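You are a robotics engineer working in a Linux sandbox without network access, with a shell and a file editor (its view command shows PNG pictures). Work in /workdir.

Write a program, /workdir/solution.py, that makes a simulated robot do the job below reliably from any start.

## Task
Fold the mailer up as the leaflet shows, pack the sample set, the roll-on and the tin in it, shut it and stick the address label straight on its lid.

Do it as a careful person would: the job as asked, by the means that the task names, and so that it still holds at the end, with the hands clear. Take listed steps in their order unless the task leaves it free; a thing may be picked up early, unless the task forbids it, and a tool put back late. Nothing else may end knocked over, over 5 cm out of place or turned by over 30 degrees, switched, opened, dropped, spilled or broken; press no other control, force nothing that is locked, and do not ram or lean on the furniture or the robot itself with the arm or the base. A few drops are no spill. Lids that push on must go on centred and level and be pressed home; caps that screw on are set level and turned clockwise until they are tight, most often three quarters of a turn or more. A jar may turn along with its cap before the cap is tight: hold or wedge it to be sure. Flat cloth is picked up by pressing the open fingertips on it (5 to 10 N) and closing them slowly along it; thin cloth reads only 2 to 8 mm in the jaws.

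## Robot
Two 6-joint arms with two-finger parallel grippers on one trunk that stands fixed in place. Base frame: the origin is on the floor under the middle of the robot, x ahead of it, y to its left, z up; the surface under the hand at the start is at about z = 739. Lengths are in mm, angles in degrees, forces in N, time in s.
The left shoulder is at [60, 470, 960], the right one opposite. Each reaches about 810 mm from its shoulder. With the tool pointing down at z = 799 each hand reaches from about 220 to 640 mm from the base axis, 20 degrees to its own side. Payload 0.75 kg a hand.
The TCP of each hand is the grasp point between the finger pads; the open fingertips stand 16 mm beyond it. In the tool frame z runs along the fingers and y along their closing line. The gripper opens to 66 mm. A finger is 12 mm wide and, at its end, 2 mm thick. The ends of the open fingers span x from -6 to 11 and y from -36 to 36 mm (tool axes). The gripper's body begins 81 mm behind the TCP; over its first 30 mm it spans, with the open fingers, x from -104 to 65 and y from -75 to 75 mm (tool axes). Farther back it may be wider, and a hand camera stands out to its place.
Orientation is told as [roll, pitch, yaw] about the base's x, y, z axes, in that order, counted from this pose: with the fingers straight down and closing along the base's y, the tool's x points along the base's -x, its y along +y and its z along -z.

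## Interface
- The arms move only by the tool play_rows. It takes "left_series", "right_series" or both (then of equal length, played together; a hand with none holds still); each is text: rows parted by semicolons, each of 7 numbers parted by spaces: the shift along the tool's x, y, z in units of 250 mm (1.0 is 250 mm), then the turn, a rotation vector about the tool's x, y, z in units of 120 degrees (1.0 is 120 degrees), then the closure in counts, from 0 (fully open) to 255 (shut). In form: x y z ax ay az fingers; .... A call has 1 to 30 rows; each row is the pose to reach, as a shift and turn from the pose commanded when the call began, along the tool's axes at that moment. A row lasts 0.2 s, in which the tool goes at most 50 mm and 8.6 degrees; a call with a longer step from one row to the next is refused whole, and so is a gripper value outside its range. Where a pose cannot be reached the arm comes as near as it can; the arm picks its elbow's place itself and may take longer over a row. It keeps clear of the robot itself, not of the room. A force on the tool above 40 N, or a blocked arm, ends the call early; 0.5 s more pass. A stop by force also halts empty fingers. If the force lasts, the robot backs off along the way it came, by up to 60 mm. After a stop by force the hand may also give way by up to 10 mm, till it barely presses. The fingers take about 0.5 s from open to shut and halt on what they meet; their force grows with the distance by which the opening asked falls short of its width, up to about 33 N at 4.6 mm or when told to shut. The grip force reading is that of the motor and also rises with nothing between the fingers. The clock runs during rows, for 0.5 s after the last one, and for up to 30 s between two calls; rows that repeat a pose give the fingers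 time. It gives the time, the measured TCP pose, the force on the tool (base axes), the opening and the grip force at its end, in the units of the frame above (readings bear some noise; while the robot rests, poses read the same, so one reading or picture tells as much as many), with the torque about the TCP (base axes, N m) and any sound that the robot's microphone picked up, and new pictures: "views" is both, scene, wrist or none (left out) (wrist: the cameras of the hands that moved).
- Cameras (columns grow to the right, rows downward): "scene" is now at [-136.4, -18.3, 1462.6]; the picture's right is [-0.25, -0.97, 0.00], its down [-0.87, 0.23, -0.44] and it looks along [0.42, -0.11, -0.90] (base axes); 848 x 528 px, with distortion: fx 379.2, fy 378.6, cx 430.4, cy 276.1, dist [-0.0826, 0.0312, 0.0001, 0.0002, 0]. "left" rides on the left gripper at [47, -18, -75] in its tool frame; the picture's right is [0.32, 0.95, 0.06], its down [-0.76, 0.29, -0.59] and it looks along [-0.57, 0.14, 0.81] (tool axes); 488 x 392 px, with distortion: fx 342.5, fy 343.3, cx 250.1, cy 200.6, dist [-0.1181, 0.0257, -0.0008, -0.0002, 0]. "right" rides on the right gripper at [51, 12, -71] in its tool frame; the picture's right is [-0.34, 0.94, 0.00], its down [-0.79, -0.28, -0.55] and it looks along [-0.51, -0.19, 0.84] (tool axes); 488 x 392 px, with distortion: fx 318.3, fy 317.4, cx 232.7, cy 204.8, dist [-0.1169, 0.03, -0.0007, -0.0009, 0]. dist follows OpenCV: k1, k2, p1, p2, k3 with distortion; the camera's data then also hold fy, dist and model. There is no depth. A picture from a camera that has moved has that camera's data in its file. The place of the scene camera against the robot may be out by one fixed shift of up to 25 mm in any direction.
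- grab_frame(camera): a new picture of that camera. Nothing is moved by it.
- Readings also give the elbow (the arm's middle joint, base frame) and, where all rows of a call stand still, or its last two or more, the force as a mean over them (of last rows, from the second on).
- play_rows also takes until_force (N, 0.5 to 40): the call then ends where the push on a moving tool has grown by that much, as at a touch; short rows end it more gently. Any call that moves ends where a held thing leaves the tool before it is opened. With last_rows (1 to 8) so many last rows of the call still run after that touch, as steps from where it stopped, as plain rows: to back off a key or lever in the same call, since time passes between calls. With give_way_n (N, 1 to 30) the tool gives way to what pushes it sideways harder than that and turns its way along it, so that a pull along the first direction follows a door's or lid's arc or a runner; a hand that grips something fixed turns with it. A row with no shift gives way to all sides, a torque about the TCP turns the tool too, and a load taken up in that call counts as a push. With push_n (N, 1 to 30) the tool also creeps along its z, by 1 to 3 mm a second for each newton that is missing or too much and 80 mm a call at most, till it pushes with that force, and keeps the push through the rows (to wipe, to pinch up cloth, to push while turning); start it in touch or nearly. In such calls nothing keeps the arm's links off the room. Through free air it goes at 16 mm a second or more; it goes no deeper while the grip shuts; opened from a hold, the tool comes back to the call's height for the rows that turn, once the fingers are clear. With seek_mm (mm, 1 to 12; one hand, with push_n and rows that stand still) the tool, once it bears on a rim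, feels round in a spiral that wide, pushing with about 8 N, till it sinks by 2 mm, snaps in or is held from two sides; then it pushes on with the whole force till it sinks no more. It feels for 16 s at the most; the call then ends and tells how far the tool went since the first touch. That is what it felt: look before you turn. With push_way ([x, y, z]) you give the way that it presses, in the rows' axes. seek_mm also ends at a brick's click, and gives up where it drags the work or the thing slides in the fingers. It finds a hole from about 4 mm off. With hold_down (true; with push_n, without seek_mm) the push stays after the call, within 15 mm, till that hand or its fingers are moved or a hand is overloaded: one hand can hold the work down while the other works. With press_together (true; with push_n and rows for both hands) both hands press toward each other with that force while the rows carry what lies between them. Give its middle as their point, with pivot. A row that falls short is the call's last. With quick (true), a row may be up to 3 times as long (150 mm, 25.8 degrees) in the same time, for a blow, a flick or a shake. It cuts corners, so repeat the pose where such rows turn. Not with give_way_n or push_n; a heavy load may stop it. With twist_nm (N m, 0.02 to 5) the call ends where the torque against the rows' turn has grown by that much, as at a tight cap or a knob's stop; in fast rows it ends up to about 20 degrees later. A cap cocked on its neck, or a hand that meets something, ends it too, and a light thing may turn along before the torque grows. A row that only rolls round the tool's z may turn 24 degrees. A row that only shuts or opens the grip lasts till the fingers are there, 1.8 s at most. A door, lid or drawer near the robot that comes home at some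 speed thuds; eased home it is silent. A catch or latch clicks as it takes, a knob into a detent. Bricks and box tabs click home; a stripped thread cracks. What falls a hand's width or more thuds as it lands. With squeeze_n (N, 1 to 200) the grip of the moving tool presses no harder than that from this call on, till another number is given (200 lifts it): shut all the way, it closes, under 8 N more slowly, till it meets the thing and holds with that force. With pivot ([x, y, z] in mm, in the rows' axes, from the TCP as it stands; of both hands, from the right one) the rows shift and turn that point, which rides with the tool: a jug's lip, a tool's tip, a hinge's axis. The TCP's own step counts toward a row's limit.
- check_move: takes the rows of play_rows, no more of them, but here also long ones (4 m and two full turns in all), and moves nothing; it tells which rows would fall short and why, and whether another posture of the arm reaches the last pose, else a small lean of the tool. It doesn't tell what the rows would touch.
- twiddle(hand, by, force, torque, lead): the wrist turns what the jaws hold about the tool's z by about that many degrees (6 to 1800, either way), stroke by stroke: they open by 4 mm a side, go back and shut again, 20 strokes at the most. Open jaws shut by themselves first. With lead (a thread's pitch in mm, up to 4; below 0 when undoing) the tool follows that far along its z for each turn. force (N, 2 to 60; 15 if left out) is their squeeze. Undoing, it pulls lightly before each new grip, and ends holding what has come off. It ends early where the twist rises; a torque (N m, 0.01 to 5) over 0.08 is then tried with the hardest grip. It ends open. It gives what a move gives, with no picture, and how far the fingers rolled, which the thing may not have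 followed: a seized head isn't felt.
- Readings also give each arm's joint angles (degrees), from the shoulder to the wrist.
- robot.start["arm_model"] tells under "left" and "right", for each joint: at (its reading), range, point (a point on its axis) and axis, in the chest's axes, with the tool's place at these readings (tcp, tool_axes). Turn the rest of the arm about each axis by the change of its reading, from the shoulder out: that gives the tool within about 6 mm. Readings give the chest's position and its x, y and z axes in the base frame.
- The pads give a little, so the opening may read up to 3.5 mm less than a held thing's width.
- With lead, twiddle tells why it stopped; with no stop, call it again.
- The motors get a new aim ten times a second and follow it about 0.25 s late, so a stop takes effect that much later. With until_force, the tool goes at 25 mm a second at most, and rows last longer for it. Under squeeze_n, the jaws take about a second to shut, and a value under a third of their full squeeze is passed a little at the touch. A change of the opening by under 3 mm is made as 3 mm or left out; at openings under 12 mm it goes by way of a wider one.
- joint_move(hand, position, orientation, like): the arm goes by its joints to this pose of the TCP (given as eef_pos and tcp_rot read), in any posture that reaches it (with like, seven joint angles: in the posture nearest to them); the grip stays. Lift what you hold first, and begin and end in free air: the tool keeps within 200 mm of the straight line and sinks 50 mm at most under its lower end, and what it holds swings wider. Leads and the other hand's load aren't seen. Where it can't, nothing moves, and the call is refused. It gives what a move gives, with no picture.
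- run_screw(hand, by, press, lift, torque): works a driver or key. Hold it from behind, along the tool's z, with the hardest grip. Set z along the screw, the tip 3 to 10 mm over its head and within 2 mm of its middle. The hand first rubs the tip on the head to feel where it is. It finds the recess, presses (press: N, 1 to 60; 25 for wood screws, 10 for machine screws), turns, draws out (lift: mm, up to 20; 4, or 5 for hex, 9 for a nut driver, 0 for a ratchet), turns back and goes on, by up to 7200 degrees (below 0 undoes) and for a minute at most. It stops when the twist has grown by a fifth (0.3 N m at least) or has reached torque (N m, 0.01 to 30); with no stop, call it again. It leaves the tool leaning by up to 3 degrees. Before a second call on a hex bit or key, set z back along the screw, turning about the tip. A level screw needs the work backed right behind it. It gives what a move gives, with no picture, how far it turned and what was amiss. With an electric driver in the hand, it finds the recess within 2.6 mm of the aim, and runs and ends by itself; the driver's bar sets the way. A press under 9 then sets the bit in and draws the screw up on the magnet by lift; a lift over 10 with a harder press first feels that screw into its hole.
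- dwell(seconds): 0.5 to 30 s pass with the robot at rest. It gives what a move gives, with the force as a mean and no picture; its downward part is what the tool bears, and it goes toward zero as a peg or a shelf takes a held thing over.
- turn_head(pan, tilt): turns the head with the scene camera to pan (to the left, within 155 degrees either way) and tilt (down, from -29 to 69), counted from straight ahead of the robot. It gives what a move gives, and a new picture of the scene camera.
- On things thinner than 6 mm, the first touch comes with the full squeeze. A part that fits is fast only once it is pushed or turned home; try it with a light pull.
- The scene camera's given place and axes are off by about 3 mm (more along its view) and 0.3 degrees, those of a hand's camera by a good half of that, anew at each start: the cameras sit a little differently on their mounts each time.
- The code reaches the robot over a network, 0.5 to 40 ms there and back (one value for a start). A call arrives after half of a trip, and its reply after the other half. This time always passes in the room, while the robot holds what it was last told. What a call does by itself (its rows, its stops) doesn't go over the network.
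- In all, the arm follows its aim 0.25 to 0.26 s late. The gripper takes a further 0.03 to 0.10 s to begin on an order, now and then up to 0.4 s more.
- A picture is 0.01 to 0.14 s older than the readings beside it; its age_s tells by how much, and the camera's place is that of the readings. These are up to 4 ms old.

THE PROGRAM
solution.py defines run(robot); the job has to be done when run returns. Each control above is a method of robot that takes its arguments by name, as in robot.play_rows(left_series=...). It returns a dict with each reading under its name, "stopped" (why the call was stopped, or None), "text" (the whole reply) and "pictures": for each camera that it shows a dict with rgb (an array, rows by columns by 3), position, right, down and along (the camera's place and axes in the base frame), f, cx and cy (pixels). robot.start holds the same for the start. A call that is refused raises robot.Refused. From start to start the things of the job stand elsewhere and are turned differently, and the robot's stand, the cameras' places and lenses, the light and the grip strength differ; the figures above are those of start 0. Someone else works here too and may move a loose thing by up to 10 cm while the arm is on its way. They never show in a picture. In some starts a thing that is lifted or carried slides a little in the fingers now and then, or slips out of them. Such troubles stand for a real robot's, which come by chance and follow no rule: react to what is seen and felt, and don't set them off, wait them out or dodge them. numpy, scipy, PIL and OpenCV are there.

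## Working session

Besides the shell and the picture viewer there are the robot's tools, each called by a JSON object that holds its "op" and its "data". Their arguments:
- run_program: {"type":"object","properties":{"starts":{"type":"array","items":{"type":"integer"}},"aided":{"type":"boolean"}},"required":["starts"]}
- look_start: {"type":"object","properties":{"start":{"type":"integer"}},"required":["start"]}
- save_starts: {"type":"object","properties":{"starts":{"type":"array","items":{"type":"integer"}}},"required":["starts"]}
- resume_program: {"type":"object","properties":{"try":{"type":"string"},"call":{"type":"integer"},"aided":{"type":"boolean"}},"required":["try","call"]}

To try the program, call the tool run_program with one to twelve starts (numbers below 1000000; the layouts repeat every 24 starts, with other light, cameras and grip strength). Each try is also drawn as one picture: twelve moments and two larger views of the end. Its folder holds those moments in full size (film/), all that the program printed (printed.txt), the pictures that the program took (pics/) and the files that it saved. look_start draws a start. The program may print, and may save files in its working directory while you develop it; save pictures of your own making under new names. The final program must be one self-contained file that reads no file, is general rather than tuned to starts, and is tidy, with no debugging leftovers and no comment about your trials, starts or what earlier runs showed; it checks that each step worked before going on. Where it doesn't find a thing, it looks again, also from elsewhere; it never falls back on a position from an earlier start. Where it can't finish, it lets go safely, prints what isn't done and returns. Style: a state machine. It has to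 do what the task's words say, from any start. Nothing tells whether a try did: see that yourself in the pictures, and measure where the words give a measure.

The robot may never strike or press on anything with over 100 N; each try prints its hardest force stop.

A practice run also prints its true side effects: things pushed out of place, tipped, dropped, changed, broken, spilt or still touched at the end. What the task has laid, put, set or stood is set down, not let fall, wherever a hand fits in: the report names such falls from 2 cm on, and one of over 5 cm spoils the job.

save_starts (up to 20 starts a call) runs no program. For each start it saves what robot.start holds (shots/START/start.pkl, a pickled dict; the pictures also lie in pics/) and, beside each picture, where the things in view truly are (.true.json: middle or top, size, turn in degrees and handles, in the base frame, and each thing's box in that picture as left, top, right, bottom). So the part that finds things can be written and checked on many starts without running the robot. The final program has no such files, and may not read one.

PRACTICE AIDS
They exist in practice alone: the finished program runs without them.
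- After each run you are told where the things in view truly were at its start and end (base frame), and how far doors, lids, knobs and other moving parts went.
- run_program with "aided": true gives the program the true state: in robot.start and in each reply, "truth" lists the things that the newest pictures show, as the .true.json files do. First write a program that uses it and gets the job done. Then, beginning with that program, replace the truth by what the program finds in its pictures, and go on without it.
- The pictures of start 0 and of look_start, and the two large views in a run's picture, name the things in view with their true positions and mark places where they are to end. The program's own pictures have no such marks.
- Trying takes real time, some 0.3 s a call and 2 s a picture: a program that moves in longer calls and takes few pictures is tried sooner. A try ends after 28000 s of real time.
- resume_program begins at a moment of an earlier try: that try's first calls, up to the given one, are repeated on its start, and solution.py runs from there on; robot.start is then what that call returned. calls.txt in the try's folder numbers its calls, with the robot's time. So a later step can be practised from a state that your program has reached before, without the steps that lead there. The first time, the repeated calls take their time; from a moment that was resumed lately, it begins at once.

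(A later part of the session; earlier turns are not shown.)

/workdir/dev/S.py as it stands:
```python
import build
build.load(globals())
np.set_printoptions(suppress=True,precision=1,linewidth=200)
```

```bash
cd /workdir/dev; cat src/30_motion.py
```

```text
# ---------------------------------------------------------------- moving the arms

class Trouble(Exception):
    """A step did not work."""


class Refusal(Trouble):
    """The robot would not take a call."""


@dataclass
class Way:
    """A pose of the TCP, with the opening of the jaws and the force that the tool is to exert there."""

    pose: np.ndarray
    opening: float = 0.0
    push: np.ndarray = field(default_factory=lambda: np.zeros(3))

    def carried(self, T):
        return Way(T @ self.pose, self.opening, T[:3, :3] @ self.push)

    def shifted(self, shift):
        return Way(pose(shift) @ self.pose, self.opening)

    def raised(self, height):
        return self.shifted((0, 0, height))

    def withdrawn(self, distance):
        return self.shifted(-distance * self.pose[:3, 2])

    def opened(self, opening):
        return replace(self, opening=opening)

    def pushing(self, force):
        return replace(self, push=np.array(force, float))

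    def toward(self, other, t):
        return Way(blend(self.pose, other.pose, t), self.opening + (other.opening - self.opening) * t,
                   self.push + (other.push - self.push) * t)


def attitude(spin=0.0, lean=0.0, toward=0.0):
    """Tool axes: pointing down, spun about the upright, the wrist then leant toward a compass heading."""
    return turn((-sin(toward), cos(toward), 0), lean) @ turn("z", spin) @ TOOL_DOWN


def fingertip_at(point, axes, opening=0.0, finger=0):
    """The way that puts the end of one finger's pad (-1, +1), or the middle between them (0), on a point."""
    return Way(pose(point, axes) @ pose((0, -finger * opening / 2, -FINGERTIP)), opening)


class Arm:
    """One arm. Aims are true poses over the table; commands lead them by the sag and friction of the joints."""

    SAG = vec(0, 0.28, 0.1, 0, 0, 0)
    SAG_PER_LEVER = vec(0, 3.15, 2.45, 3.0, 1.6, 0)
    FRICTION = vec(0.32, 0.02, 0.36, 0.3, 0.2, 0.35)
    FRICTION_PER_LEVER = vec(0, 1.8, 0.75, 0, 0, 0)
    GIVE = vec(0.8, 0.2, 0.28, 0.7, 1.0, 5.0)

    def __init__(self, start, side):
        self.side = side
        self.joints = Kinematics(start, side)
        self.footing = pose((0, 0, -ROUGH_TABLE_HEIGHT))
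        self.offsets = np.zeros(6)
        self.read(start)
        self.camera = inverse(self.reading) @ Picture(start["pictures"][side]).T
        self.command = self.reading
        self.aim = Way(self.pose, self.opening)

    def read(self, reply):
        self.reading = read_pose(reply, self.side)
        self.q = self.joints.solve(self.reading, np.array(reply[self.side + "_joint angles"])[self.joints.used])[0]
        self.force = np.array(reply[self.side + "_force"])
        self.opening = reply[self.side + "_opening"]

    def pose_at(self, q):
        return self.footing @ self.joints.forward(q + self.offsets)[0]

    @property
    def pose(self):
        return self.pose_at(self.q)

    @property
    def holding(self):
        """The command that keeps the arm where it is, as after a stop."""
        return self.joints.forward(self.q + self.lead(self.q, np.zeros(3))[0])[0]

    @property
    def lag(self):
        return self.pose[:3, 3] - self.aim.pose[:3, 3]

    def angles_for(self, T, near):
        q, miss = self.joints.solve(inverse(self.footing) @ T, near + self.offsets)
        return q - self.offsets, miss

    def lead(self, q, push):
        """How far the command has to lead each joint to stand at q, and how much more to move it."""
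        tool, points, axes = self.joints.forward(q)
        speeds = np.cross(axes, tool[:3, 3] - points) / 1000
        wrist = np.cross(axes, points[4] - points)[:, 2] / 1000 * (np.arange(6) < 3)
        lever = (wrist + speeds[:, 2]) / 2
        return (self.SAG + self.SAG_PER_LEVER * lever + self.GIVE * (speeds @ push),
                self.FRICTION + self.FRICTION_PER_LEVER * np.abs(lever))

    def commands(self, ways):
        q = self.q
        lead, friction = self.lead(q, self.aim.push)
        sense = np.clip((self.joints.solve(self.command, q)[0] - lead - q) / friction, -1, 1)
        before = self.angles_for(self.aim.pose, q)[0] + lead
        commands = []
        for way in ways:
            q, miss = self.angles_for(way.pose, q)
            if miss > 2:
                raise Trouble(f"the {self.side} arm does not reach {way.pose[:3, 3].round()}")
            lead, friction = self.lead(q, way.push)
            sense = np.clip(sense + (q + lead - before) / 0.12, -1, 1)
            before = q + lead
            low, high = self.joints.range.T
            commands.append(self.joints.forward(np.clip(before + friction * sense, low + 1, high - 1))[0])
        return commands

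    def room(self, q, ways):
        """How far (degrees, up to 20) the joints stay from their limits when they follow these ways from q."""
        room, (low, high) = 20.0, self.joints.range.T
        for way in in_rows({self.side: ways}, {self.side: ways[0]}, 400, 20)[self.side]:
            previous, (q, miss) = q, self.angles_for(way.pose, q)
            room = min(room, (q - low).min() - miss, (high - q).min() - miss, 80 - np.abs(q - previous).max(), 20 - 20 * miss)
            if room < 0:
                break
        return room

    def posture_for(self, ways):
        """The joint angles at the first of these ways from which all of them are followed with the most room."""
        postures = []
        for wrist in ((0, 50, 0), (0, 50, 120), (0, 50, -120), (0, -40, 0), (0, -40, 120), (0, -40, -120)):
            q = self.angles_for(ways[0].pose, vec(45, 35, 85, *wrist))[0]
            room = self.room(q, ways)
            if room > 1:
                postures.append((room - np.abs(q - self.q).max() / 40, q))
        if not postures:
            raise Trouble(f"the {self.side} arm has no posture for {ways[-1].pose[:3, 3].round()}")
        return max(postures, key=lambda posture: posture[0])[1]


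def in_rows(paths, starts, speed, swing=6.5):
    """Cuts the paths of one or both hands, way by way in step, into rows of 0.2 s."""
    rows = {side: [] for side in paths}
    last = dict(starts)
    for i in range(max(map(len, paths.values()))):
        goal = {side: path[min(i, len(path) - 1)] for side, path in paths.items()}
        count = 1
        for side in paths:
            distance, angle = gap(last[side].pose, goal[side].pose)
            count = max(count, math.ceil(distance / (0.2 * speed) - 0.01), math.ceil(angle / swing - 0.01))
        for side in paths:
            rows[side] += [last[side].toward(goal[side], (k + 1) / count) for k in range(count)]
        last = goal
    return rows


class Rig:
    """Both arms, and the calls that move them."""

    def __init__(self, robot):
        self.robot = robot
        self.arms = {side: Arm(robot.start, side) for side in SIDES}
        self.reply = robot.start
        self.clicks = 0

    def call(self, control, **arguments):
        try:
            self.reply = getattr(self.robot, control)(**arguments)
        except self.robot.Refused as refusal:
            raise Refusal(f"{control} was refused: {refusal}") from None
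        self.clicks += str(self.reply.get("heard")).count("click")
        for side, arm in self.arms.items():
            if side + "_eef_pos" in self.reply:
                arm.read(self.reply)
        return self.reply

    def wait(self, seconds):
        self.call("dwell", seconds=seconds)

    def move(self, side, *ways, speed=160, **options):
        self.move_both({side: ways}, speed, **options)

    def move_both(self, paths, speed=160, **options):
        aims = in_rows(paths, {side: self.arms[side].aim for side in paths}, speed)
        rows = {side: [Way(T, way.opening) for T, way in zip(self.arms[side].commands(ways), ways)] for side, ways in aims.items()}
        while all(rows.values()):
            rows = in_rows(rows, {side: Way(self.arms[side].command, self.arms[side].aim.opening) for side in paths}, 240, 8.4)
            done = self.play({side: ways[:30] for side, ways in rows.items()}, options)
            rows = {side: ways[done:] for side, ways in rows.items()}
        for side, ways in aims.items():
            self.arms[side].aim = ways[-1]

    def play(self, rows, options):
        """Plays rows of commands and tells how many were played; card sliding out of the jaws only interrupts them."""
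        series = {}
        for side, ways in rows.items():
            lines = []
            for way in ways:
                step = inverse(self.arms[side].command) @ way.pose
                numbers = np.r_[step[:3, 3] / 250, rotvec(step[:3, :3]) / 120]
                closure = round(255 * (1 - np.clip(way.opening / FULL_OPENING, 0, 1)))
                lines.append(" ".join(f"{number:.6f}" for number in numbers) + f" {closure}")
            series[side + "_series"] = ";".join(lines)
        reply = self.call("play_rows", **series, **options)
        stopped = reply["stopped"] or next((key for key in reply if "out of reach" in key), None)
        row = re.search(r"stopped in row (\d+)", stopped or "")
        done = min(int(row[1]), len(lines)) if row else len(lines)
        for side, ways in rows.items():
            arm = self.arms[side]
            arm.command = arm.holding if stopped else ways[-1].pose
            arm.aim = Way(arm.pose, ways[done - 1].opening)
        if stopped and "left the tool" not in stopped:
            raise Trouble(f"the move was stopped: {stopped}")
        return done

    def swing(self, side, ways):
        """Goes through free air to the first of these ways, in a posture that suits all of them."""
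        arm = self.arms[side]
        start, goal = arm.q, arm.posture_for(ways)
        try:
            self.move_joints(side, goal)
        except Refusal:
            for share in (0.3, 0.7, 1.0):
                self.move_joints(side, start + share * (goal - start))
        arm.aim = Way(ways[0].pose, arm.aim.opening)

    def move_joints(self, side, q):
        arm = self.arms[side]
        q = np.clip(q + arm.lead(q, np.zeros(3))[0], *(arm.joints.range + (1, -1)).T)
        command = arm.joints.forward(q)[0]
        like = np.zeros(7)
        like[arm.joints.used] = q
        orientation = Rotation.from_matrix(command[:3, :3] @ TOOL_DOWN).as_euler("xyz", degrees=True)
        reply = self.call("joint_move", hand=side, position=command[:3, 3].tolist(), orientation=orientation.tolist(),
                          like=like.tolist())
        arm.command = arm.holding if reply["stopped"] else command
        arm.aim = Way(arm.pose, arm.aim.opening)
        if reply["stopped"]:
            raise Trouble(f"the move was stopped: {reply['stopped']}")
```

```bash
cd /workdir/dev; cat src/60_hands.py
```

```text
# ---------------------------------------------------------------- handwork on the mailer

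CREASE_STIFFNESS = 0.024


def spring_force(name, fold, rest, radius):
    """About how hard a panel pushes back, at this distance from its crease."""
    return CREASE_STIFFNESS * PANELS[name].width * np.clip(fold - rest, 0, 8 + 0.4 * fold) / radius


def on_face(mailer, name, point, axes, gap=0.0):
    """The shut fingertips against the outer face of a panel, at a point of the blank. The axes are in the mailer's frame."""
    frame, axes = mailer.frame(name), mailer.place[:3, :3] @ axes
    bulge = np.abs(frame[:3, 2] @ axes) @ (6, 2, 0)
    return fingertip_at(apply(frame, (*point, -bulge - gap)), axes)


def astride(way, frame, gap):
    """Keeps the leading fingertip of this way where it is, and opens the jaws till the other is behind a panel."""
    axes, tip = way.pose[:3, :3], apply(way.pose, (0, 0, FINGERTIP))
    slope = axes[:, 1] @ frame[:3, 2]
    opening = np.clip((apply(inverse(frame), tip)[2] + gap) / abs(slope), 0, FULL_OPENING)
    return fingertip_at(tip, axes, opening, np.sign(slope)).pushing(way.push)


def pinching(mailer, name, point, spin, opening=0.0, skew=0.0):
    """The fingers on both faces of a panel, pointing at its crease, with their ends on a point of the blank."""
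    axes = turn("z", skew) @ attitude(spin, 90, heading(PANELS[name].outward))
    return fingertip_at((*point, CARD / 2), axes, opening).carried(mailer.frame(name))


class Handwork:
    """The motions that fold the mailer. Ways are drawn up in the mailer's frame."""

    def __init__(self, rig, eyes):
        self.rig = rig
        self.arms = rig.arms
        self.eyes = eyes

    @property
    def mailer(self):
        return self.eyes.mailer

    def tip(self, point, axes, opening=0.0, finger=0):
        return fingertip_at(point, axes, opening, finger).carried(self.mailer.place)

    def station(self, side, way):
        """The same attitude at the hand's waiting place, where it has room to turn."""
        return Way(pose((360, self.mailer.place[1, 3] + SIDES[side] * 260, 230), way.pose[:3, :3]), way.opening)

    def prepare(self, side, *ways):
        self.rig.swing(side, [self.station(side, ways[0]), *ways])

    def leave(self, side, *ways):
        last = ways[-1] if ways else self.arms[side].aim
        self.rig.move(side, *ways, self.station(side, last))

    def hold_down(self, side, point, axes, force=18, opening=0.0):
        way = self.tip((*point, CARD), axes, opening)
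        self.prepare(side, way.raised(100), way)
        self.touch_down({side: way}, force)

    def touch_down(self, ways, force):
        """Sets the fingertips down and presses from where they have come to rest."""
        self.rig.move_both({side: [way.raised(110), way.raised(12), way.raised(4), way.raised(1.5), way.raised(1.5).pushing((0, 0, -5))]
                            for side, way in ways.items()})
        self.rig.move_both({side: [Way(self.arms[side].pose, way.opening).pushing((0, 0, -force))] for side, way in ways.items()})

    def let_up(self, side):
        way = self.arms[side].aim
        self.leave(side, way.raised(5), way.raised(110))

    def flap_finger(self, name, along, spin, rake=0.0):
        """Gives the ways of the outer open finger at a flap's free edge: by fold, distance beyond the edge and lean."""
        panel = PANELS[name]
        finger = int(np.sign(attitude(spin)[:, 1] @ panel.outward))

        def way(fold, beyond, lean, opening=FULL_OPENING):
            point = apply(panel.swing(fold), (*panel.point(along, panel.length + beyond), 0))
            return self.tip(point, attitude(spin, lean, heading(panel.outward)) @ turn("y", -rake), opening, finger)

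        return way

    def crank(self, fingers, far=44, force=10, lean=12):
        """Lifts flat flaps off the table by friction on their free edges, and lets them spring back."""
        def inward(finger, fold):
            return unit(finger(fold, 0, lean).pose[:3, 3] - finger(fold, 1, lean).pose[:3, 3])

        def each(path, speed):
            self.rig.move_both({side: path(finger, self.arms[side]) for side, finger in fingers.items()}, speed)

        def down(finger, arm):
            way = finger(0, 7, lean)
            return [way.raised(110), way.raised(10), way.raised(3), way.raised(1).pushing((0, 0, -4))]

        def up_to_edge(finger, arm):
            table = 1 + arm.lag[2]
            against = finger(0, -4, lean).raised(table)
            return [finger(0, 7, lean).raised(table), against, against, against.pushing(3 * inward(finger, 0))]

        def arc(finger, arm):
            shift = arm.pose[:3, 3] - finger(0, 0, lean).pose[:3, 3]
            return [finger(fold, 0, lean).shifted(shift).pushing(force * inward(finger, fold)) for fold in (0, 0, *steps(0, far, 9))]

        each(down, 160)
        each(up_to_edge, 15)
        each(arc, 100)
        self.eyes.observe()
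        each(lambda finger, arm: [finger(far, 12, lean), finger(25, 14, lean)], 100)

    def slide_blank(self, goal):
        """Slides the blank over the table with a fingertip of each hand."""
        start = self.mailer.place
        holds = {side: self.tip((20, s * 135, CARD), attitude(0, 0, s * 100)) for side, s in SIDES.items()}
        for side, way in holds.items():
            self.prepare(side, way)
        self.touch_down(holds, 6)
        stages = [blend(start, goal, t) @ inverse(start) for t in np.linspace(0, 1, 7)]
        paths = {}
        for side, arm in self.arms.items():
            ways = [arm.aim.carried(T) for T in stages]
            paths[side] = [b.pushing(b.push + 2.5 * unit(b.pose[:3, 3] - a.pose[:3, 3])) for a, b in zip(ways, ways[1:])]
        self.rig.move_both(paths, speed=50)
        self.rig.move_both({side: [way.carried(stages[-1]).raised(height) for height in (5, 100)] for side, way in holds.items()})
        self.rig.move_both({side: [self.station(side, arm.aim)] for side, arm in self.arms.items()})

    def lift_back_wall(self):
        self.hold_down("right", (0, -20), attitude(-90), 20)
        self.eyes.observe()
        finger = self.flap_finger("left back ear", 102, 0, 8)
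        under = [finger(*values) for values in ((8, 14, 40), (5, 6, 40), (5, -7, 40), (17, -14, 40), (32, -22, 40), (48, -28, 40))]
        lift = [self.ear_grip(back, 51 - back / 3, -18, 0) for back in steps(0, 72, 6)]
        lower = [self.ear_grip(back, 30, -18) for back in steps(66, 36, 10)]
        self.prepare("left", under[0], *lift)
        self.rig.move("left", under[0].raised(90), under[0])
        self.rig.move("left", *under, lift[0].opened(8), lift[0], speed=50)
        self.rig.move("left", *lift, speed=80)
        self.rig.wait(7)
        self.rig.move("left", *lower, lower[-1].opened(20), speed=80)
        self.leave("left", self.arms["left"].aim.withdrawn(50))
        self.let_up("right")

    def fold_front_wall(self, far=152):
        name = "front wall"
        self.hold_down("left", (-5, 162), attitude(90, 18, 90), 20, FULL_OPENING)
        rest = self.eyes.observe().folds[name]
        finger = self.flap_finger(name, 25, 90, 20)

        def over(fold):
            beyond, lean = (np.interp(fold, (rest - 6, rest + 25, rest + 60, 160), values) for values in ((-1, -6, -12, -12), (13, 15, 20, 35)))
            force = spring_force(name, fold, 0, 71 + beyond) * self.mailer.folded({name: max(fold, 60)}).frame(name)[:3, 2]
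            return finger(fold, beyond, lean, np.interp(fold, (60, 110), (66, 30))).pushing(force)

        ways = [finger(rest - 8, 8, 13), *map(over, steps(rest - 8, far, 6))]
        self.prepare("right", *ways)
        self.rig.move("right", ways[0].raised(110), ways[0])
        self.rig.move("right", *ways, speed=80)
        self.rig.wait(7)
        self.eyes.observe()
        back = [finger(fold, -12, 25, 30) for fold in steps(far, 75, 10)]
        self.leave("right", *back, back[-1].raised(60))
        self.let_up("left")

    def roll_ways(self, name, point, far, axes):
        """One finger folds a flap over while the other comes to back the panel that it hangs on."""
        panel, rest = PANELS[name], self.mailer.folds[name]

        def way(fold, gap=0.0):
            mailer = self.mailer.folded({name: fold})
            force = spring_force(name, fold, rest, point(fold)[1]) * mailer.frame(name)[:3, 2] * (gap == 0)
            backing = mailer.frame(panel.parent)
            force -= min(0, force @ backing[:3, 2]) * backing[:3, 2]
            leading = on_face(mailer, name, panel.point(*point(fold)), axes(fold), gap).pushing(force)
            return astride(leading, backing, np.interp(fold, (30, 80, 110, 135), (0, 9, 9, 0)) + gap)

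        return way, [way(fold) for fold in steps(rest, far, 7)]

    def let_go(self, side):
        way = self.arms[side].aim.raised(0)
        self.leave(side, way, way.opened(40), way.opened(40).raised(60))

    def ear_grip(self, back, ear, skew, rest=None):
        """The left hand's hold on the back ear, by which it turns the back wall."""
        mailer = self.mailer.folded({"back wall": back, "left back ear": ear})
        force = 0 if rest is None else spring_force("back wall", back, rest, 90)
        return pinching(mailer, "left back ear", (106, 122), 0, 0, skew).pushing(force * mailer.frame("back wall")[:3, 2])

    def hold_back_wall(self, upright=92):
        """Raises the back wall with a finger behind it, and shuts the jaws on it."""
        self.hold_down("right", (-22, -55), attitude(-90), 20)
        rest = self.eyes.observe().folds["back wall"]

        def behind(fold, depth=12.0, gap=0.0):
            frame = self.mailer.folded({"back wall": fold}).frame("back wall")
            axes = turn("x", np.interp(fold, (28, 70), (25, 0))) @ turn("z", np.interp(fold, (28, 90), (-11, -23))) @ attitude(0, 90, 90)
            way = fingertip_at((116, 95 - depth, -gap), axes, np.interp(fold, (45, 85), (50, 14)), 1).carried(frame)
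            return way.pushing(spring_force("back wall", fold, rest, 57) * frame[:3, 2])

        start = behind(rest, 12, 6)
        lift = [behind(fold, np.interp(fold, (rest, upright), (12, 18))) for fold in steps(rest, upright, 6)]
        shut = Way(lift[-1].pose @ pose((0, (lift[-1].opening - CARD) / 2, 0)), 0, lift[-1].push)
        self.prepare("left", start, *lift)
        self.rig.move("left", start.withdrawn(90), start)
        self.rig.move("left", *lift, shut, shut, speed=80)
        self.rig.move("left", Way(self.arms["left"].pose).pushing((0, 0, -6)))
        self.let_up("right")

    def start_front_wall(self):
        self.hold_down("left", (50, 40), attitude(0), 26)
        self.eyes.observe()
        finger = self.flap_finger("front wall", 27, -82, -6)
        self.prepare("right", finger(0, 7, 12))
        self.crank({"right": finger}, 55)
        self.leave("right", self.arms["right"].aim.raised(80))
        self.let_up("left")

    def raise_side(self, side):
        path = [self.side_finger(side, -1, *key, FULL_OPENING) for key in
                ((255, 3, 25), (240, 3, 25), (232, 25, 30), (212, 52, 35), (180, 80, 35), (140, 98, 35), (105, 100, 35))]
        self.prepare(side, *path)
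        self.rig.move(side, path[0].raised(100), path[0].raised(8))
        self.rig.move(side, *path, speed=90)
        self.rig.move(side, path[-2], path[-3], path[-3].withdrawn(15), path[-3].withdrawn(30).raised(50))

    def roll_side(self, side, press=18, steep=69):
        def riding(lean, force):
            depth = np.interp(lean, (0, steep), (20, 9))
            way = self.side_finger(side, 1, 90.5 - depth * sin(lean), 74 - depth * cos(lean), lean, (9.3 + depth * sin(lean)) / cos(lean))
            return way.pushing(self.mailer.place[:3, :3] @ (0, -SIDES[side] * 0.12 * force * sin(lean), -force))

        up = [self.side_finger(side, 1, *key) for key in
              ((222, 34, 42, 0), (180, 36, 42, 0), (163, 62, 50, 15), (135, 83, 60, 35), (100, 92, 68, 55), (83, 90, steep, 58))]
        over = [riding(steep, 0), *[riding(lean, np.interp(lean, (0, 50), (8, press))) for lean in steps(steep, 0, 9)]]
        self.rig.move(side, up[0].raised(110), up[0])
        self.rig.move(side, *up, *over, over[-1].opened(0), speed=70)
        self.rig.wait(1)
        self.eyes.observe()

    def side_finger(self, side, finger, v, z, lean, opening):
        """A fingertip (the inner one +1, the outer one -1) at a side wall, the jaws closing across the wall."""
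        s = SIDES[side]
        rake = np.interp(v, (90, 200), (-12, 6))
        return self.tip((-35, s * v, z), attitude(180, lean, s * 90) @ turn("y", rake), opening, s * finger)

    def start_side_walls(self):
        fingers = {side: self.flap_finger(side + " inner wall", 0, 0) for side in SIDES}
        for side, finger in fingers.items():
            self.prepare(side, finger(0, 7, 12))
        self.crank(fingers, 64, 8)
        self.rig.move_both({side: [arm.aim.raised(80), self.station(side, arm.aim)] for side, arm in self.arms.items()})

    def start_back_ear(self):
        self.hold_down("right", (48, -20), attitude(-90), 26)
        self.eyes.observe()
        finger = self.flap_finger("left back ear", 76, 0)
        self.prepare("left", finger(0, 7, 12))
        self.crank({"left": finger}, 50)
        self.leave("left", self.arms["left"].aim.raised(80))
        self.let_up("right")

    def twist_ear(self, side, far=156):
        """Takes a front ear from above and turns it in."""
        s, name = SIDES[side], side + " front ear"
        wall, rest = self.mailer.folds["front wall"], self.mailer.folds[name]

        def grip(fold, opening=0.0):
            mailer = self.mailer.folded({"front wall": np.interp(fold, (rest, rest + 30), (wall, min(wall, 88))), name: fold})
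            return pinching(mailer, name, (-107, s * 133), 0, opening, s * 104)

        twist = [grip(fold) for fold in steps(rest, far, 6.5)]
        back = [grip(fold) for fold in steps(far, 90, 6.5)]
        self.prepare(side, grip(rest, 30), *twist)
        self.rig.move(side, grip(rest, 30).withdrawn(70), grip(rest, 30), grip(rest), *twist)
        self.rig.wait(8)
        self.leave(side, *back, grip(90, 26), grip(90, 26).withdrawn(70))

    def drag(self, side, goal):
        """Slides the mailer to another place with the hand that grips it."""
        arm = self.arms[side]
        held = arm.aim
        there = held.carried(goal @ inverse(self.mailer.place))
        self.rig.move(side, held.raised(0), there.raised(0), speed=60)
        self.rig.move(side, Way(arm.pose, held.opening, there.push))

    def roll_flap(self, side, name, along, radius, far=154):
        """Folds in a flap at the side of the upright back wall or lid."""
        s, rest = SIDES[side], self.mailer.folds[name]

        def axes(fold):
            spin, lean, toward = (np.interp(fold, (0, 90), values) for values in ((-66, -84), (54, 63), (62, 84)))
            return attitude(s * spin, lean, s * toward)

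        way, over = self.roll_ways(name, lambda fold: (along, np.interp(fold, (60, 120), (radius, 32))), far, axes)
        start = way(rest, 10)
        self.prepare(side, start.withdrawn(60), *over)
        self.rig.move(side, start.withdrawn(60), start)
        self.rig.move(side, *over, speed=80)
        self.rig.wait(8)
        self.leave(side, way(120, 4), way(100, 4), way(90, 10), way(90, 10).withdrawn(70))

    def twist_tuck(self, side):
        s = SIDES[side]
        self.twist_flap(side, "tuck flap", (284, s * 66), -s * 90, s * 70, 100, 6)

    def hold_wall_top(self, side, force=16):
        s = SIDES[side]
        way = self.tip((-30, s * 89.5, 78), attitude(-s * 90, 35, s * 90), 30)
        self.prepare(side, way.raised(110), way)
        self.touch_down({side: way}, force)

    def shut_lid(self, side):
        s, folds = SIDES[side], self.mailer.folds

        def fork(lid, tuck, gap=0.0):
            mailer = self.mailer.folded({"lid": lid, "tuck flap": tuck})
            axes = turn("y", np.interp(lid, (0, 55), (0, -20))) @ attitude(-s * 90, 40, s * 90)
            leading = on_face(mailer, "tuck flap", (284, s * 35), axes, gap)
            return astride(leading, mailer.frame("lid"), np.interp(tuck, (70, 100), (8, 1)) + gap)

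        level = 180 - folds["back wall"]
        start = vec(folds["lid"], folds["tuck flap"])
        keys = [start, vec(20, 85), vec(40, 106), vec(level - 38, 112), vec(level - 24, 108)]
        ways = [fork(*(a + (b - a) * t)) for a, b in zip(keys, keys[1:]) for t in (0.25, 0.5, 0.75, 1)]
        press = [on_face(self.mailer.folded({"lid": lid}), "lid", (208, s * 35), ways[-1].carried(inverse(self.mailer.place)).pose[:3, :3])
                 for lid in steps(level - 22, level + 1, 5)]
        rear = int(np.sign(ways[-1].pose[:3, 1] @ self.mailer.place[:3, 0]))
        press = [Way(way.pose @ pose((0, -rear * FULL_OPENING / 2, 0)), FULL_OPENING) for way in press]
        above = fork(*start, 10)
        self.prepare(side, above.withdrawn(60), *ways, *press)
        self.rig.move(side, above.withdrawn(60).shifted((0, s * 80, 0)), above.withdrawn(50), above)
        self.rig.move(side, *ways, speed=60)
        self.rig.move(side, *press, press[-1].pushing((0, 0, -4)), speed=60)
        self.rig.wait(8)
        self.leave(side, press[-1].raised(60))

    def twist_flap(self, side, name, point, spin, skew, far, seconds):
        """Takes a flap by its faces, turns it well over, and lets go where it will come to rest."""
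        rest, back = self.mailer.folds[name], min(far - 35, 90)

        def grip(fold, opening=0.0):
            return pinching(self.mailer.folded({name: fold}), name, point, spin, opening, skew)

        near = grip(rest, 36)
        twist = [grip(fold) for fold in steps(rest, far, 6.5)]
        self.prepare(side, near.withdrawn(80), near, *twist)
        self.rig.move(side, near.withdrawn(80), near, twist[0], *twist)
        self.rig.wait(seconds)
        self.leave(side, *map(grip, steps(far, back, 6.5)), grip(back - 10, 30), grip(back - 10, 30).withdrawn(80))

    def twist_wing(self, side):
        s = SIDES[side]
        self.twist_flap(side, side + " lid wing", (203, s * 131), 0, -s * 48, 136, 8)
```

```bash
cd /workdir/dev; cat src/40_finding.py; cat harness.py; cat loader.py; cat exp.py
```

```text
# ---------------------------------------------------------------- finding things in pictures

class Grid:
    """Points over a part of the table. Rows follow x and columns y."""

    def __init__(self, low, high, step):
        self.low, self.step = vec(*low), step
        self.xy = np.stack(np.meshgrid(*(np.arange(a, b, step) for a, b in zip(low, high)), indexing="ij"), -1)

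    def points(self, z=0.0):
        return np.insert(self.xy.astype(float), 2, z, -1)

    def cover(self, polygons):
        mask = np.zeros(self.xy.shape[:2], np.uint8)
        for corners in polygons:
            cells = ((np.asarray(corners)[:, :2] - self.low) / self.step)[:, ::-1]
            cv2.fillConvexPoly(mask, cv2.convexHull(np.clip(cells, -9999, 9999).round().astype(np.int32)), 1)
        return mask


def rectangle(length, width):
    return np.array([(1, 1), (-1, 1), (-1, -1), (1, -1)]) * (length / 2, width / 2)


@dataclass
class Solid:
    """A flat-topped thing: a box, a round tin, or the label on its feeder."""

    size: np.ndarray
    height: float
    rim: Cue
    foot: Cue = Cue.HIDDEN
    round: bool = False
    place: np.ndarray = field(default_factory=lambda: np.eye(4))

    @property
    def outline(self):
        if self.round:
            return self.size[0] / 2 * np.array([(cos(angle), sin(angle)) for angle in range(0, 360, 10)])
        return rectangle(*self.size)

    def corners(self, z=0.0):
        return apply(self.place, np.insert(self.outline, 2, z, 1))

    def edges(self):
        """Marks along the top's outline, then along the foot's."""
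        first = self.corners()
        second = np.roll(first, -1, 0)
        count = 36 // len(first)
        foot = np.concatenate([first + (second - first) * (i + 1) / (count + 1) for i in range(count)])
        along = np.tile((second - first) / np.linalg.norm(second - first, axis=1, keepdims=True), (2 * count, 1))
        return np.concatenate([foot + (0, 0, self.height), foot]), along, np.cross(along, (0, 0, 1))

    def seen_in(self, picture):
        points, _, outward = self.edges()
        near = np.sum((picture.eye - points) * outward, 1) > 0.1 * np.linalg.norm(picture.eye - points, axis=1)
        top = np.arange(len(points)) < len(points) / 2
        return np.zeros_like(points), np.where(top, np.where(near, Cue.BRIGHT, self.rim), np.where(near, self.foot, Cue.HIDDEN))

    def varied(self, change):
        return replace(self, place=self.place @ spot(*change[:3]), size=self.size + change[3:5], height=self.height + change[5])


GOODS = {
    "sample set": Solid(vec(85, 52), 16, Cue.SHADE, Cue.DARK),
    "roll-on": Solid(vec(91, 30), 16, Cue.PALE, Cue.GREEN),
    "tin": Solid(vec(49, 49), 16, Cue.BRIGHT, round=True),
}
LABEL = Solid(vec(80, 56), 75.5, Cue.BRIGHT)


def solid_candidates(solid, picture, grid, allowed, count=4):
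    """The places on the grid at which the picture shows most of the solid's outline."""
    toward_eye = picture.eye[:2] - grid.xy
    levels = [(grid.points(z), cue) for z, cue in ((solid.height, solid.rim), (0, solid.foot)) if cue]
    levels = [(picture.project(points), [picture.project(points + step) for step in grid.step * np.eye(3)[:2]], cue) for points, cue in levels]
    margin = math.ceil(np.linalg.norm(solid.size) / 2 / grid.step)
    shown = []
    for angle in range(0, 360, 15):
        responses = [picture.response(cue, px, (by_x - px) * cos(angle) + (by_y - px) * sin(angle)) for px, (by_x, by_y), cue in levels]
        response = np.where(toward_eye @ (cos(angle), sin(angle)) > 0, responses[-1], responses[0])
        shown.append(np.pad(np.clip(response, -0.5, 1), margin))
    rows, columns = allowed.shape
    yaws = [0] if solid.round else range(-90, 90, 5)
    scores = np.zeros((len(yaws), rows, columns), np.float32)
    for score, yaw in zip(scores, yaws):
        points, _, outward = replace(solid, place=spot(0, 0, yaw)).edges()
        for (i, j), direction in zip((points[points[:, 2] == 0, :2] / grid.step).round().astype(int) + margin, outward):
            score += shown[round(heading(direction) / 15) % len(shown)][i:i + rows, j:j + columns]
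    best, candidates = scores.max(0) * allowed, []
    for _ in range(count):
        cell = np.unravel_index(best.argmax(), best.shape)
        candidates.append(replace(solid, place=spot(*grid.xy[cell], yaws[scores[(slice(None), *cell)].argmax()])))
        best[np.linalg.norm(grid.xy - grid.xy[cell], axis=-1) < 15] = 0
    return candidates


def fit_solid(solid, picture):
    """Fits a solid to the picture. Its support also tells how plain the surface is on which it is seen."""
    pixel = np.linalg.norm(solid.place[:3, 3] - picture.eye) / picture.K[0, 0]
    reaches = [max(2, round(millimetres / pixel)) for millimetres in (5, 4, 2.5, 2)]
    fit = fit_edges(solid.varied, [5, 5, 5, *(0.03 * solid.size), 0.5], [picture], reaches)
    points, _, outward = fit.shape.edges()
    outermost = (np.sum((picture.eye - points) * outward, 1) > 0) == (np.arange(len(points)) >= len(points) / 2)
    around = picture.project(points + outward * (4 + 2 * pixel))[outermost]
    return replace(fit, support=fit.support * (1 - 0.5 * np.mean(picture.at(picture.busy, around))))


def match_outline(mailer, picture, yaws, reach):
    """Shifts and turns the mailer over the table till it best covers the card in the picture."""
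    span, step = 440, 4
    middle = apply(mailer.place, (110, 0, 0))[:2]
    points = Grid(middle - span - reach, middle + span + reach - 1, step).points()
    px = picture.project(points)
    near = (picture.eye[2] / np.linalg.norm(points - picture.eye, axis=-1)) ** 2 * ((points - picture.eye) @ picture.T[:3, 2] > 20)
    votes = np.float32((2 * picture.at(picture.card, px) - 1) * (1 - picture.at(picture.dark, px)) * picture.holds(px) * near)
    matches = []
    for yaw in yaws:
        turned = mailer.moved(mailer.place @ spot(0, 0, yaw))
        shadows = [picture.eye + (corners - picture.eye) * picture.eye[2] / np.maximum(picture.eye[2] - corners[:, 2:], 1)
                   for corners in turned.corners()]
        cover = np.float32(Grid(middle - span, middle + span - 1, step).cover(shadows))
        _, score, _, cell = cv2.minMaxLoc(cv2.matchTemplate(votes, cover, cv2.TM_CCORR))
        matches.append((score, turned.moved(spot(*(vec(*cell)[::-1] * step - reach)) @ turned.place)))
    return max(matches, key=lambda match: match[0])[1]


def find_line(picture, middle, direction, length, offsets):
    """The clearest straight edge on the table near this direction, as a frame whose x runs along it, and its clarity."""
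    lines = []
    for yaw in np.arange(direction - 10, direction + 10, 0.25):
        frame = spot(*middle, yaw)
        points = apply(frame, Grid((-length / 2, offsets[0]), (length / 2, offsets[1]), 2).points())
        px = picture.project(points)
        response = picture.response(Cue.BRIGHT, px, picture.project(points + 3 * frame[:3, 1]) - px)
        response = np.clip(response, -0.3, 0.3) * (picture.at(picture.blocked | picture.card, px) == 0)
        clarity = np.mean([np.abs(part.mean(0)) for part in np.array_split(response, 8)], 0)
        lines.append((frame @ spot(0, offsets[0] + 2 * clarity.argmax()), clarity.max()))
    return max(lines, key=lambda line: line[1])


def fit_mailer(mailer, pictures, loose=(), reaches=(6, 4, 3, 2, 2)):
    """Fits the mailer's place and folds to the pictures; the loose folds are the least well known."""
    def build(change):
        folds = {name: mailer.folds[name] + more for name, more in zip(PANELS, change[3:])}
        return Mailer(mailer.place @ spot(*change[:3]), folds)

    return fit_edges(build, [8, 8, 4] + [6 if name in loose else 2 for name in PANELS], pictures, reaches)


def sweep_fold(mailer, pictures, name):
    """The mailer with this fold at the angle that the pictures bear out best."""
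    now = mailer.folds[name]
    tried = [mailer.folded({name: angle}) for angle in (now, *np.arange(-24 if "ear" in name else 0, 135, 3))]
    return max(tried, key=lambda shape: agreement(shape, pictures) - 0.06 * abs(shape.folds[name] - now))


def fit_camera(picture, blank, spread, reaches):
    """Puts the picture's camera where the blank shows it to be. A seventh value of the spread lets the blank turn."""
    given = picture.T
    fit = fit_edges(lambda change: blank.moved(given @ inverse(nudged(given, change)) @ blank.place @ spot(0, 0, sum(change[6:]))),
                    spread, [picture], reaches)
    picture.T = nudged(given, fit.values)
    return fit


def calibrate(arm, sights):
    """Sets the arm's joint offsets, footing and camera mount from where its camera was seen to be. Gives the misfit."""
    offsets, footing, camera, middle = arm.offsets, arm.footing, arm.camera, spot(350, 0)
    spread = np.r_[[2.0] * 6, 15, 15, 15, 0.15, 0.15, 0.3, 1.5, 1.5, 2, 0.2, 0.2, 0.2]
    floor = np.diag([0.3, 0.3, 0.3, 0.1, 0.1, 0.1]) ** 2
    weights = [np.linalg.cholesky(np.linalg.inv(2 * np.linalg.inv(information + 1e-4 * np.eye(6)) + floor)).T for _, _, information in sights]

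    def misfits(change):
        arm.offsets = offsets + change[:6]
        arm.footing = nudged(middle, change[6:]) @ inverse(middle) @ footing
        arm.camera = nudged(camera, change[12:])
        errors = [inverse(seen) @ arm.pose_at(q) @ arm.camera for q, seen, _ in sights]
        return np.concatenate([W @ np.r_[error[:3, 3], rotvec(error[:3, :3])] for W, error in zip(weights, errors)] + [change / spread])

    remaining = misfits(least_squares(misfits, np.zeros(len(spread)), loss="soft_l1", f_scale=2, x_scale=spread).x)
    arm.aim = Way(arm.pose, arm.aim.opening)
    return np.median(np.abs(remaining))
# tracing and truth stand-ins (development only)
from S import *
import sys, pickle
def short(n): return ''.join(w[0] for w in n.split()) if ' ' in n else n
def show(M):
    P=M.place; return '(%.0f %.0f %.0f y%.1f t%.0f) '%(*P[:3,3],heading(P[:3,0]),np.degrees(np.arccos(min(1,P[2,2]))))+' '.join('%s:%.0f'%(short(n),a) for n,a in M.folds.items() if abs(a)>1.5)
def iv(v): return ','.join('%.0f'%x for x in np.round(v)+0.)
class TRig(Rig):
    def __init__(s,robot):
        s.n=0; s.truth={}; s.tz=None; s.last={}; s.quiet=False; s.local=type(robot).__name__=='Fake'; super().__init__(robot); s.note(robot.start)
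    def note(s,r):
        for t in r.get('truth',[]): s.truth[t['name']]=t
        if s.tz is None and 'mailer' in s.truth: s.tz=s.truth['mailer']['centre'][2]-1.5
    def real(s):
        if s.local: return s.robot.mailer()
        m=s.truth['mailer']; M=Mailer(pose(vec(*m['centre'])-(0,0,s.tz+1.5),turn('z',m['yaw']+90)@turn('x',m['tilt'])))
        for n,t in s.truth.items():
            if 'now' in t and n[7:] in PANELS: M.folds[n[7:]]=t['now']
        return M
    keep=None
    def call(s,c,**a):
        if not s.local:
            with open('states.pkl','ab') as g: pickle.dump(dict(n=s.n,arms=s.arms,truth=s.truth,tz=s.tz,keep=s.keep() if s.keep else None),g)
        r=super().call(c,**a); s.n+=1; s.note(r)
        if c=='grab_frame':
            cam=a['camera']; d=r['pictures'][cam]; n='k_%03d_%s'%(s.n,cam)
            pickle.dump(dict(pic=d,cam=cam,truth=dict(s.truth),seen=[t['name'] for t in r.get('truth',[])],tz=s.tz,arms={h:dict(pose=a.pose,reading=a.reading,q=a.q,opening=a.opening,command=a.command) for h,a in s.arms.items()}),open(n+'.pkl','wb')); cv2.imwrite(n+'.png',d['rgb'][...,::-1])
        if s.quiet or c=='grab_frame': return r
        f=sys._getframe(1)
        while '30_motion' in f.f_code.co_filename or 'harness' in f.f_code.co_filename: f=f.f_back
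        o='%d %.0fs %s:%d'%(s.n,r.get('time_s',0),f.f_code.co_name,f.f_lineno); M=s.real() if s.local or 'mailer' in s.truth else None
        for h,arm in s.arms.items():
            if h+'_series' in a: s.pend.append(h)
        if M is not None:
            now={'place':show(M).split(')')[0]+')',**{short(n):'%s:%.0f'%(short(n),round(v)+0.) for n,v in M.folds.items()}}
            o+=' '+' '.join(v for k,v in now.items() if s.last.get(k,k+':0')!=v); s.last=now
        if s.local: o+=' | '+' '.join('%s=%.0f'%kv for kv in s.robot.touch.items() if kv[1]>.05 and not abs(kv[1]-s.was.get(kv[0],0))<.35*kv[1]); s.was=dict(s.robot.touch); o=o+' '+r['text']; s.robot.touch={}
        else:
            ex={k:r[k] for k in r if not k.startswith(('left_','right_','chest','head','time','text','truth','pictures','stops','stopped')) and 'allow a turn' not in k}
            if ex: o+=' '+str(ex)
        if r.get('stopped'): o+=' (left tool)' if 'left the tool' in r['stopped'] else ' STOPPED '+r['stopped'][:90]
        if c=='joint_move': o+=' q '+iv(s.arms[a['hand']].q)
        print('\n'+o,end=''); return r
    pend=[]; was={}
    split=0; after=None
    def move_both(s,paths,*a,**k):
        n=max(map(len,paths.values()))
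        if s.split and n>s.split+1:
            for i in range(0,n,s.split):
                s.move_both({h:p[i:i+s.split] or p[-1:] for h,p in paths.items()},*a,**k)
                if s.after: s.after(list(paths)[0])
            return
        try: super().move_both(paths,*a,**k)
        finally:
            if not s.quiet:
                for h in paths: arm=s.arms[h]; print(' [%s lag %s F %s o%.0f]'%(h[0].upper(),iv(arm.lag),iv(arm.force),arm.opening),end='')
class TrueEyes:
    def __init__(s,rig): s.rig=rig; s.k=0; s.observe()
    def observe(s,*a,**k):
        if not s.rig.local: s.snap('scene')
        M=s.rig.real(); M.place=pose((*M.place[:2,3],0),turn('z',heading(M.place[:3,0]))); s.mailer=M; return M
    def snap(s,cam):
        if s.rig.local: return
        s.rig.call('grab_frame',camera=cam)
def start0(rig):
    CAL={'left':(vec(-0.18,0.24,-0.24,0.61,0.76,0.56),vec(-1.88,0.2,-2.5,0.37,-0.06,0.04)),'right':(vec(-0.07,-0.62,0.73,-1.3,1.73,-1.97),vec(-3.71,-6.01,1.76,0.14,-0.09,-0.05))}
    B0=pose([309,-64,739.3],turn('z',-14))
    for h,c in CAL.items(): a=rig.arms[h]; a.offsets=c[0]; a.footing=pose((0,0,-739.3))@B0@inverse(B0@pose(c[1][:3],from_rotvec(c[1][3:]))); a.aim=Way(a.pose,a.opening)
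def local(**k):
    import sim
    f=sim.Fake(**k); rig=TRig(f)
    for a in rig.arms.values(): a.footing=pose((0,0,-sim.TZ)); a.aim=Way(a.pose,66)
    return f,rig,Handwork(rig,TrueEyes(rig))
def qrange(f):
    for h in SIDES: q=np.array(f.qlog[h]); print('\n',h,q.min(0).round(),q.max(0).round(),'min|j5|',abs(q[:,4]).min().round(),end='')
def qs(arm,ways,seed=(0,50,0),every=1):
    import copy
    a=copy.copy(arm); a.joints=copy.copy(arm.joints); a.joints.range=arm.joints.range.copy(); a.joints.range[[3,5]]=(-999,999); q=vec(45,35,85,*seed); o=[]
    for i,w in enumerate(ways):
        q,m=a.angles_for(w.pose,q)
        if i%every==0 or i==len(ways)-1: o.append(iv(q)+('!%.0f'%m if m>1 else ''))
    print(arm.side,'  '.join(o))

def resume(robot,run,n):
    with open(f'/workdir/runs/{run}/states.pkl','rb') as g:
        while True:
            d=pickle.load(g)
            if d['n']==n: break
    rig=TRig.__new__(TRig); rig.__dict__.update(robot=robot,arms=d['arms'],reply=robot.start,n=n,truth=d['truth'],tz=d['tz'],last={},quiet=False,local=False,kept=d['keep']); rig.note(robot.start)
    return rig
def looker(rig,H,names,cams=('right',)):
    def S(h=0):
        seen=set()
        for c in cams: H.eyes.snap(c); seen|={t['name'] for t in rig.reply['truth']}
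        print(' ->',' '.join('%s%.0f'%('' if 'mailer '+n in seen else '?',rig.truth['mailer '+n]['now']) for n in names),end='')
    return S
import sys, traceback, shutil
sys.path.insert(0,'/workdir/dev')
def run(robot):
    env={'robot':robot}
    out=open('out.txt','w',buffering=1); old=sys.stdout; sys.stdout=out
    src=open('/workdir/dev/exp.py').read(); open('exp.py','w').write(src)
    import build; open('built.py','w').write(build.text())
    try: exec(compile('from harness import *\n'+src,'exp','exec'),env)
    except Exception: traceback.print_exc(file=out)
    try: env["rig"].call("grab_frame",camera="scene")
    except Exception: pass
    sys.stdout=old; out.close()
import time; T0=time.time()
rig=TRig(robot); rig.quiet=True
for h,s in SIDES.items(): rig.swing(h,[Way(pose((340,s*330,240),attitude()),66)])
rig.call('turn_head',pan=0,tilt=55)
P=Picture(rig.call('grab_frame',camera='scene')['pictures']['scene']); P.T=pose((0,0,-739))@P.T
M=match_outline(Mailer(spot(320,0)),P,range(-60,61,4),320)
VIEWS=[(0,20,0,90,70,330),(0,0,0,120,110,230),(0,28,90,40,160,230),(0,52,90,90,90,270),(-45,45,70,150,100,240),(-90,50,90,60,110,240),(-90,20,60,120,110,200),(-90,0,0,20,150,200),(-45,15,180,200,100,220),
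 (45,15,0,20,140,190),(90,0,0,100,120,200),(90,25,90,60,60,260),(135,10,0,30,130,200),(180,0,0,20,120,200),(180,25,90,20,160,220),(180,50,90,40,100,260),(180,25,180,120,110,240)]
for h,s in SIDES.items():
    arm=rig.arms[h]
    for spin,lean,toward,u,v,dist in VIEWS:
        R=attitude(s*spin,lean,s*toward); d=R@vec(-sin(21),0,cos(21)); tcp=apply(M.place,(u,s*v,0))-dist*d-R@vec(49,0,-73); tcp[2]=max(tcp[2],116)
        w=Way(pose(tcp,R),66)
        try:
            if arm.room(arm.q,[arm.aim,w])<5:
                st=Way(pose((340,s*280,240),R),66); arm.posture_for([st,w]); rig.move(h,arm.aim.raised(60)); rig.swing(h,[st,w]); print('swing',end=' ')
            rig.move(h,w); rig.call('grab_frame',camera=h); print(h,rig.n,spin,lean,tcp,iv(arm.q))
        except Trouble as e: print(h,spin,lean,e)
    rig.move(h,Way(pose((340,s*330,240),arm.aim.pose[:3,:3]),66))
rig.call('grab_frame',camera='scene')
for n in GOODS:
    t=rig.truth[n]
    for lean,z in ((0,70),):
        R=attitude(wrap(t['yaw'],180) if n!='tin' else 0,lean,0); w=fingertip_at(vec(*t['centre'][:2],z),R,66)
        try: rig.swing('left',[w.raised(100),w]); rig.move('left',w); rig.call('grab_frame',camera='left'); print(n,rig.n); rig.move('left',w.raised(100))
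        except Trouble as e: print(n,e)
print('real',time.time()-T0,time.ctime(T0))
```

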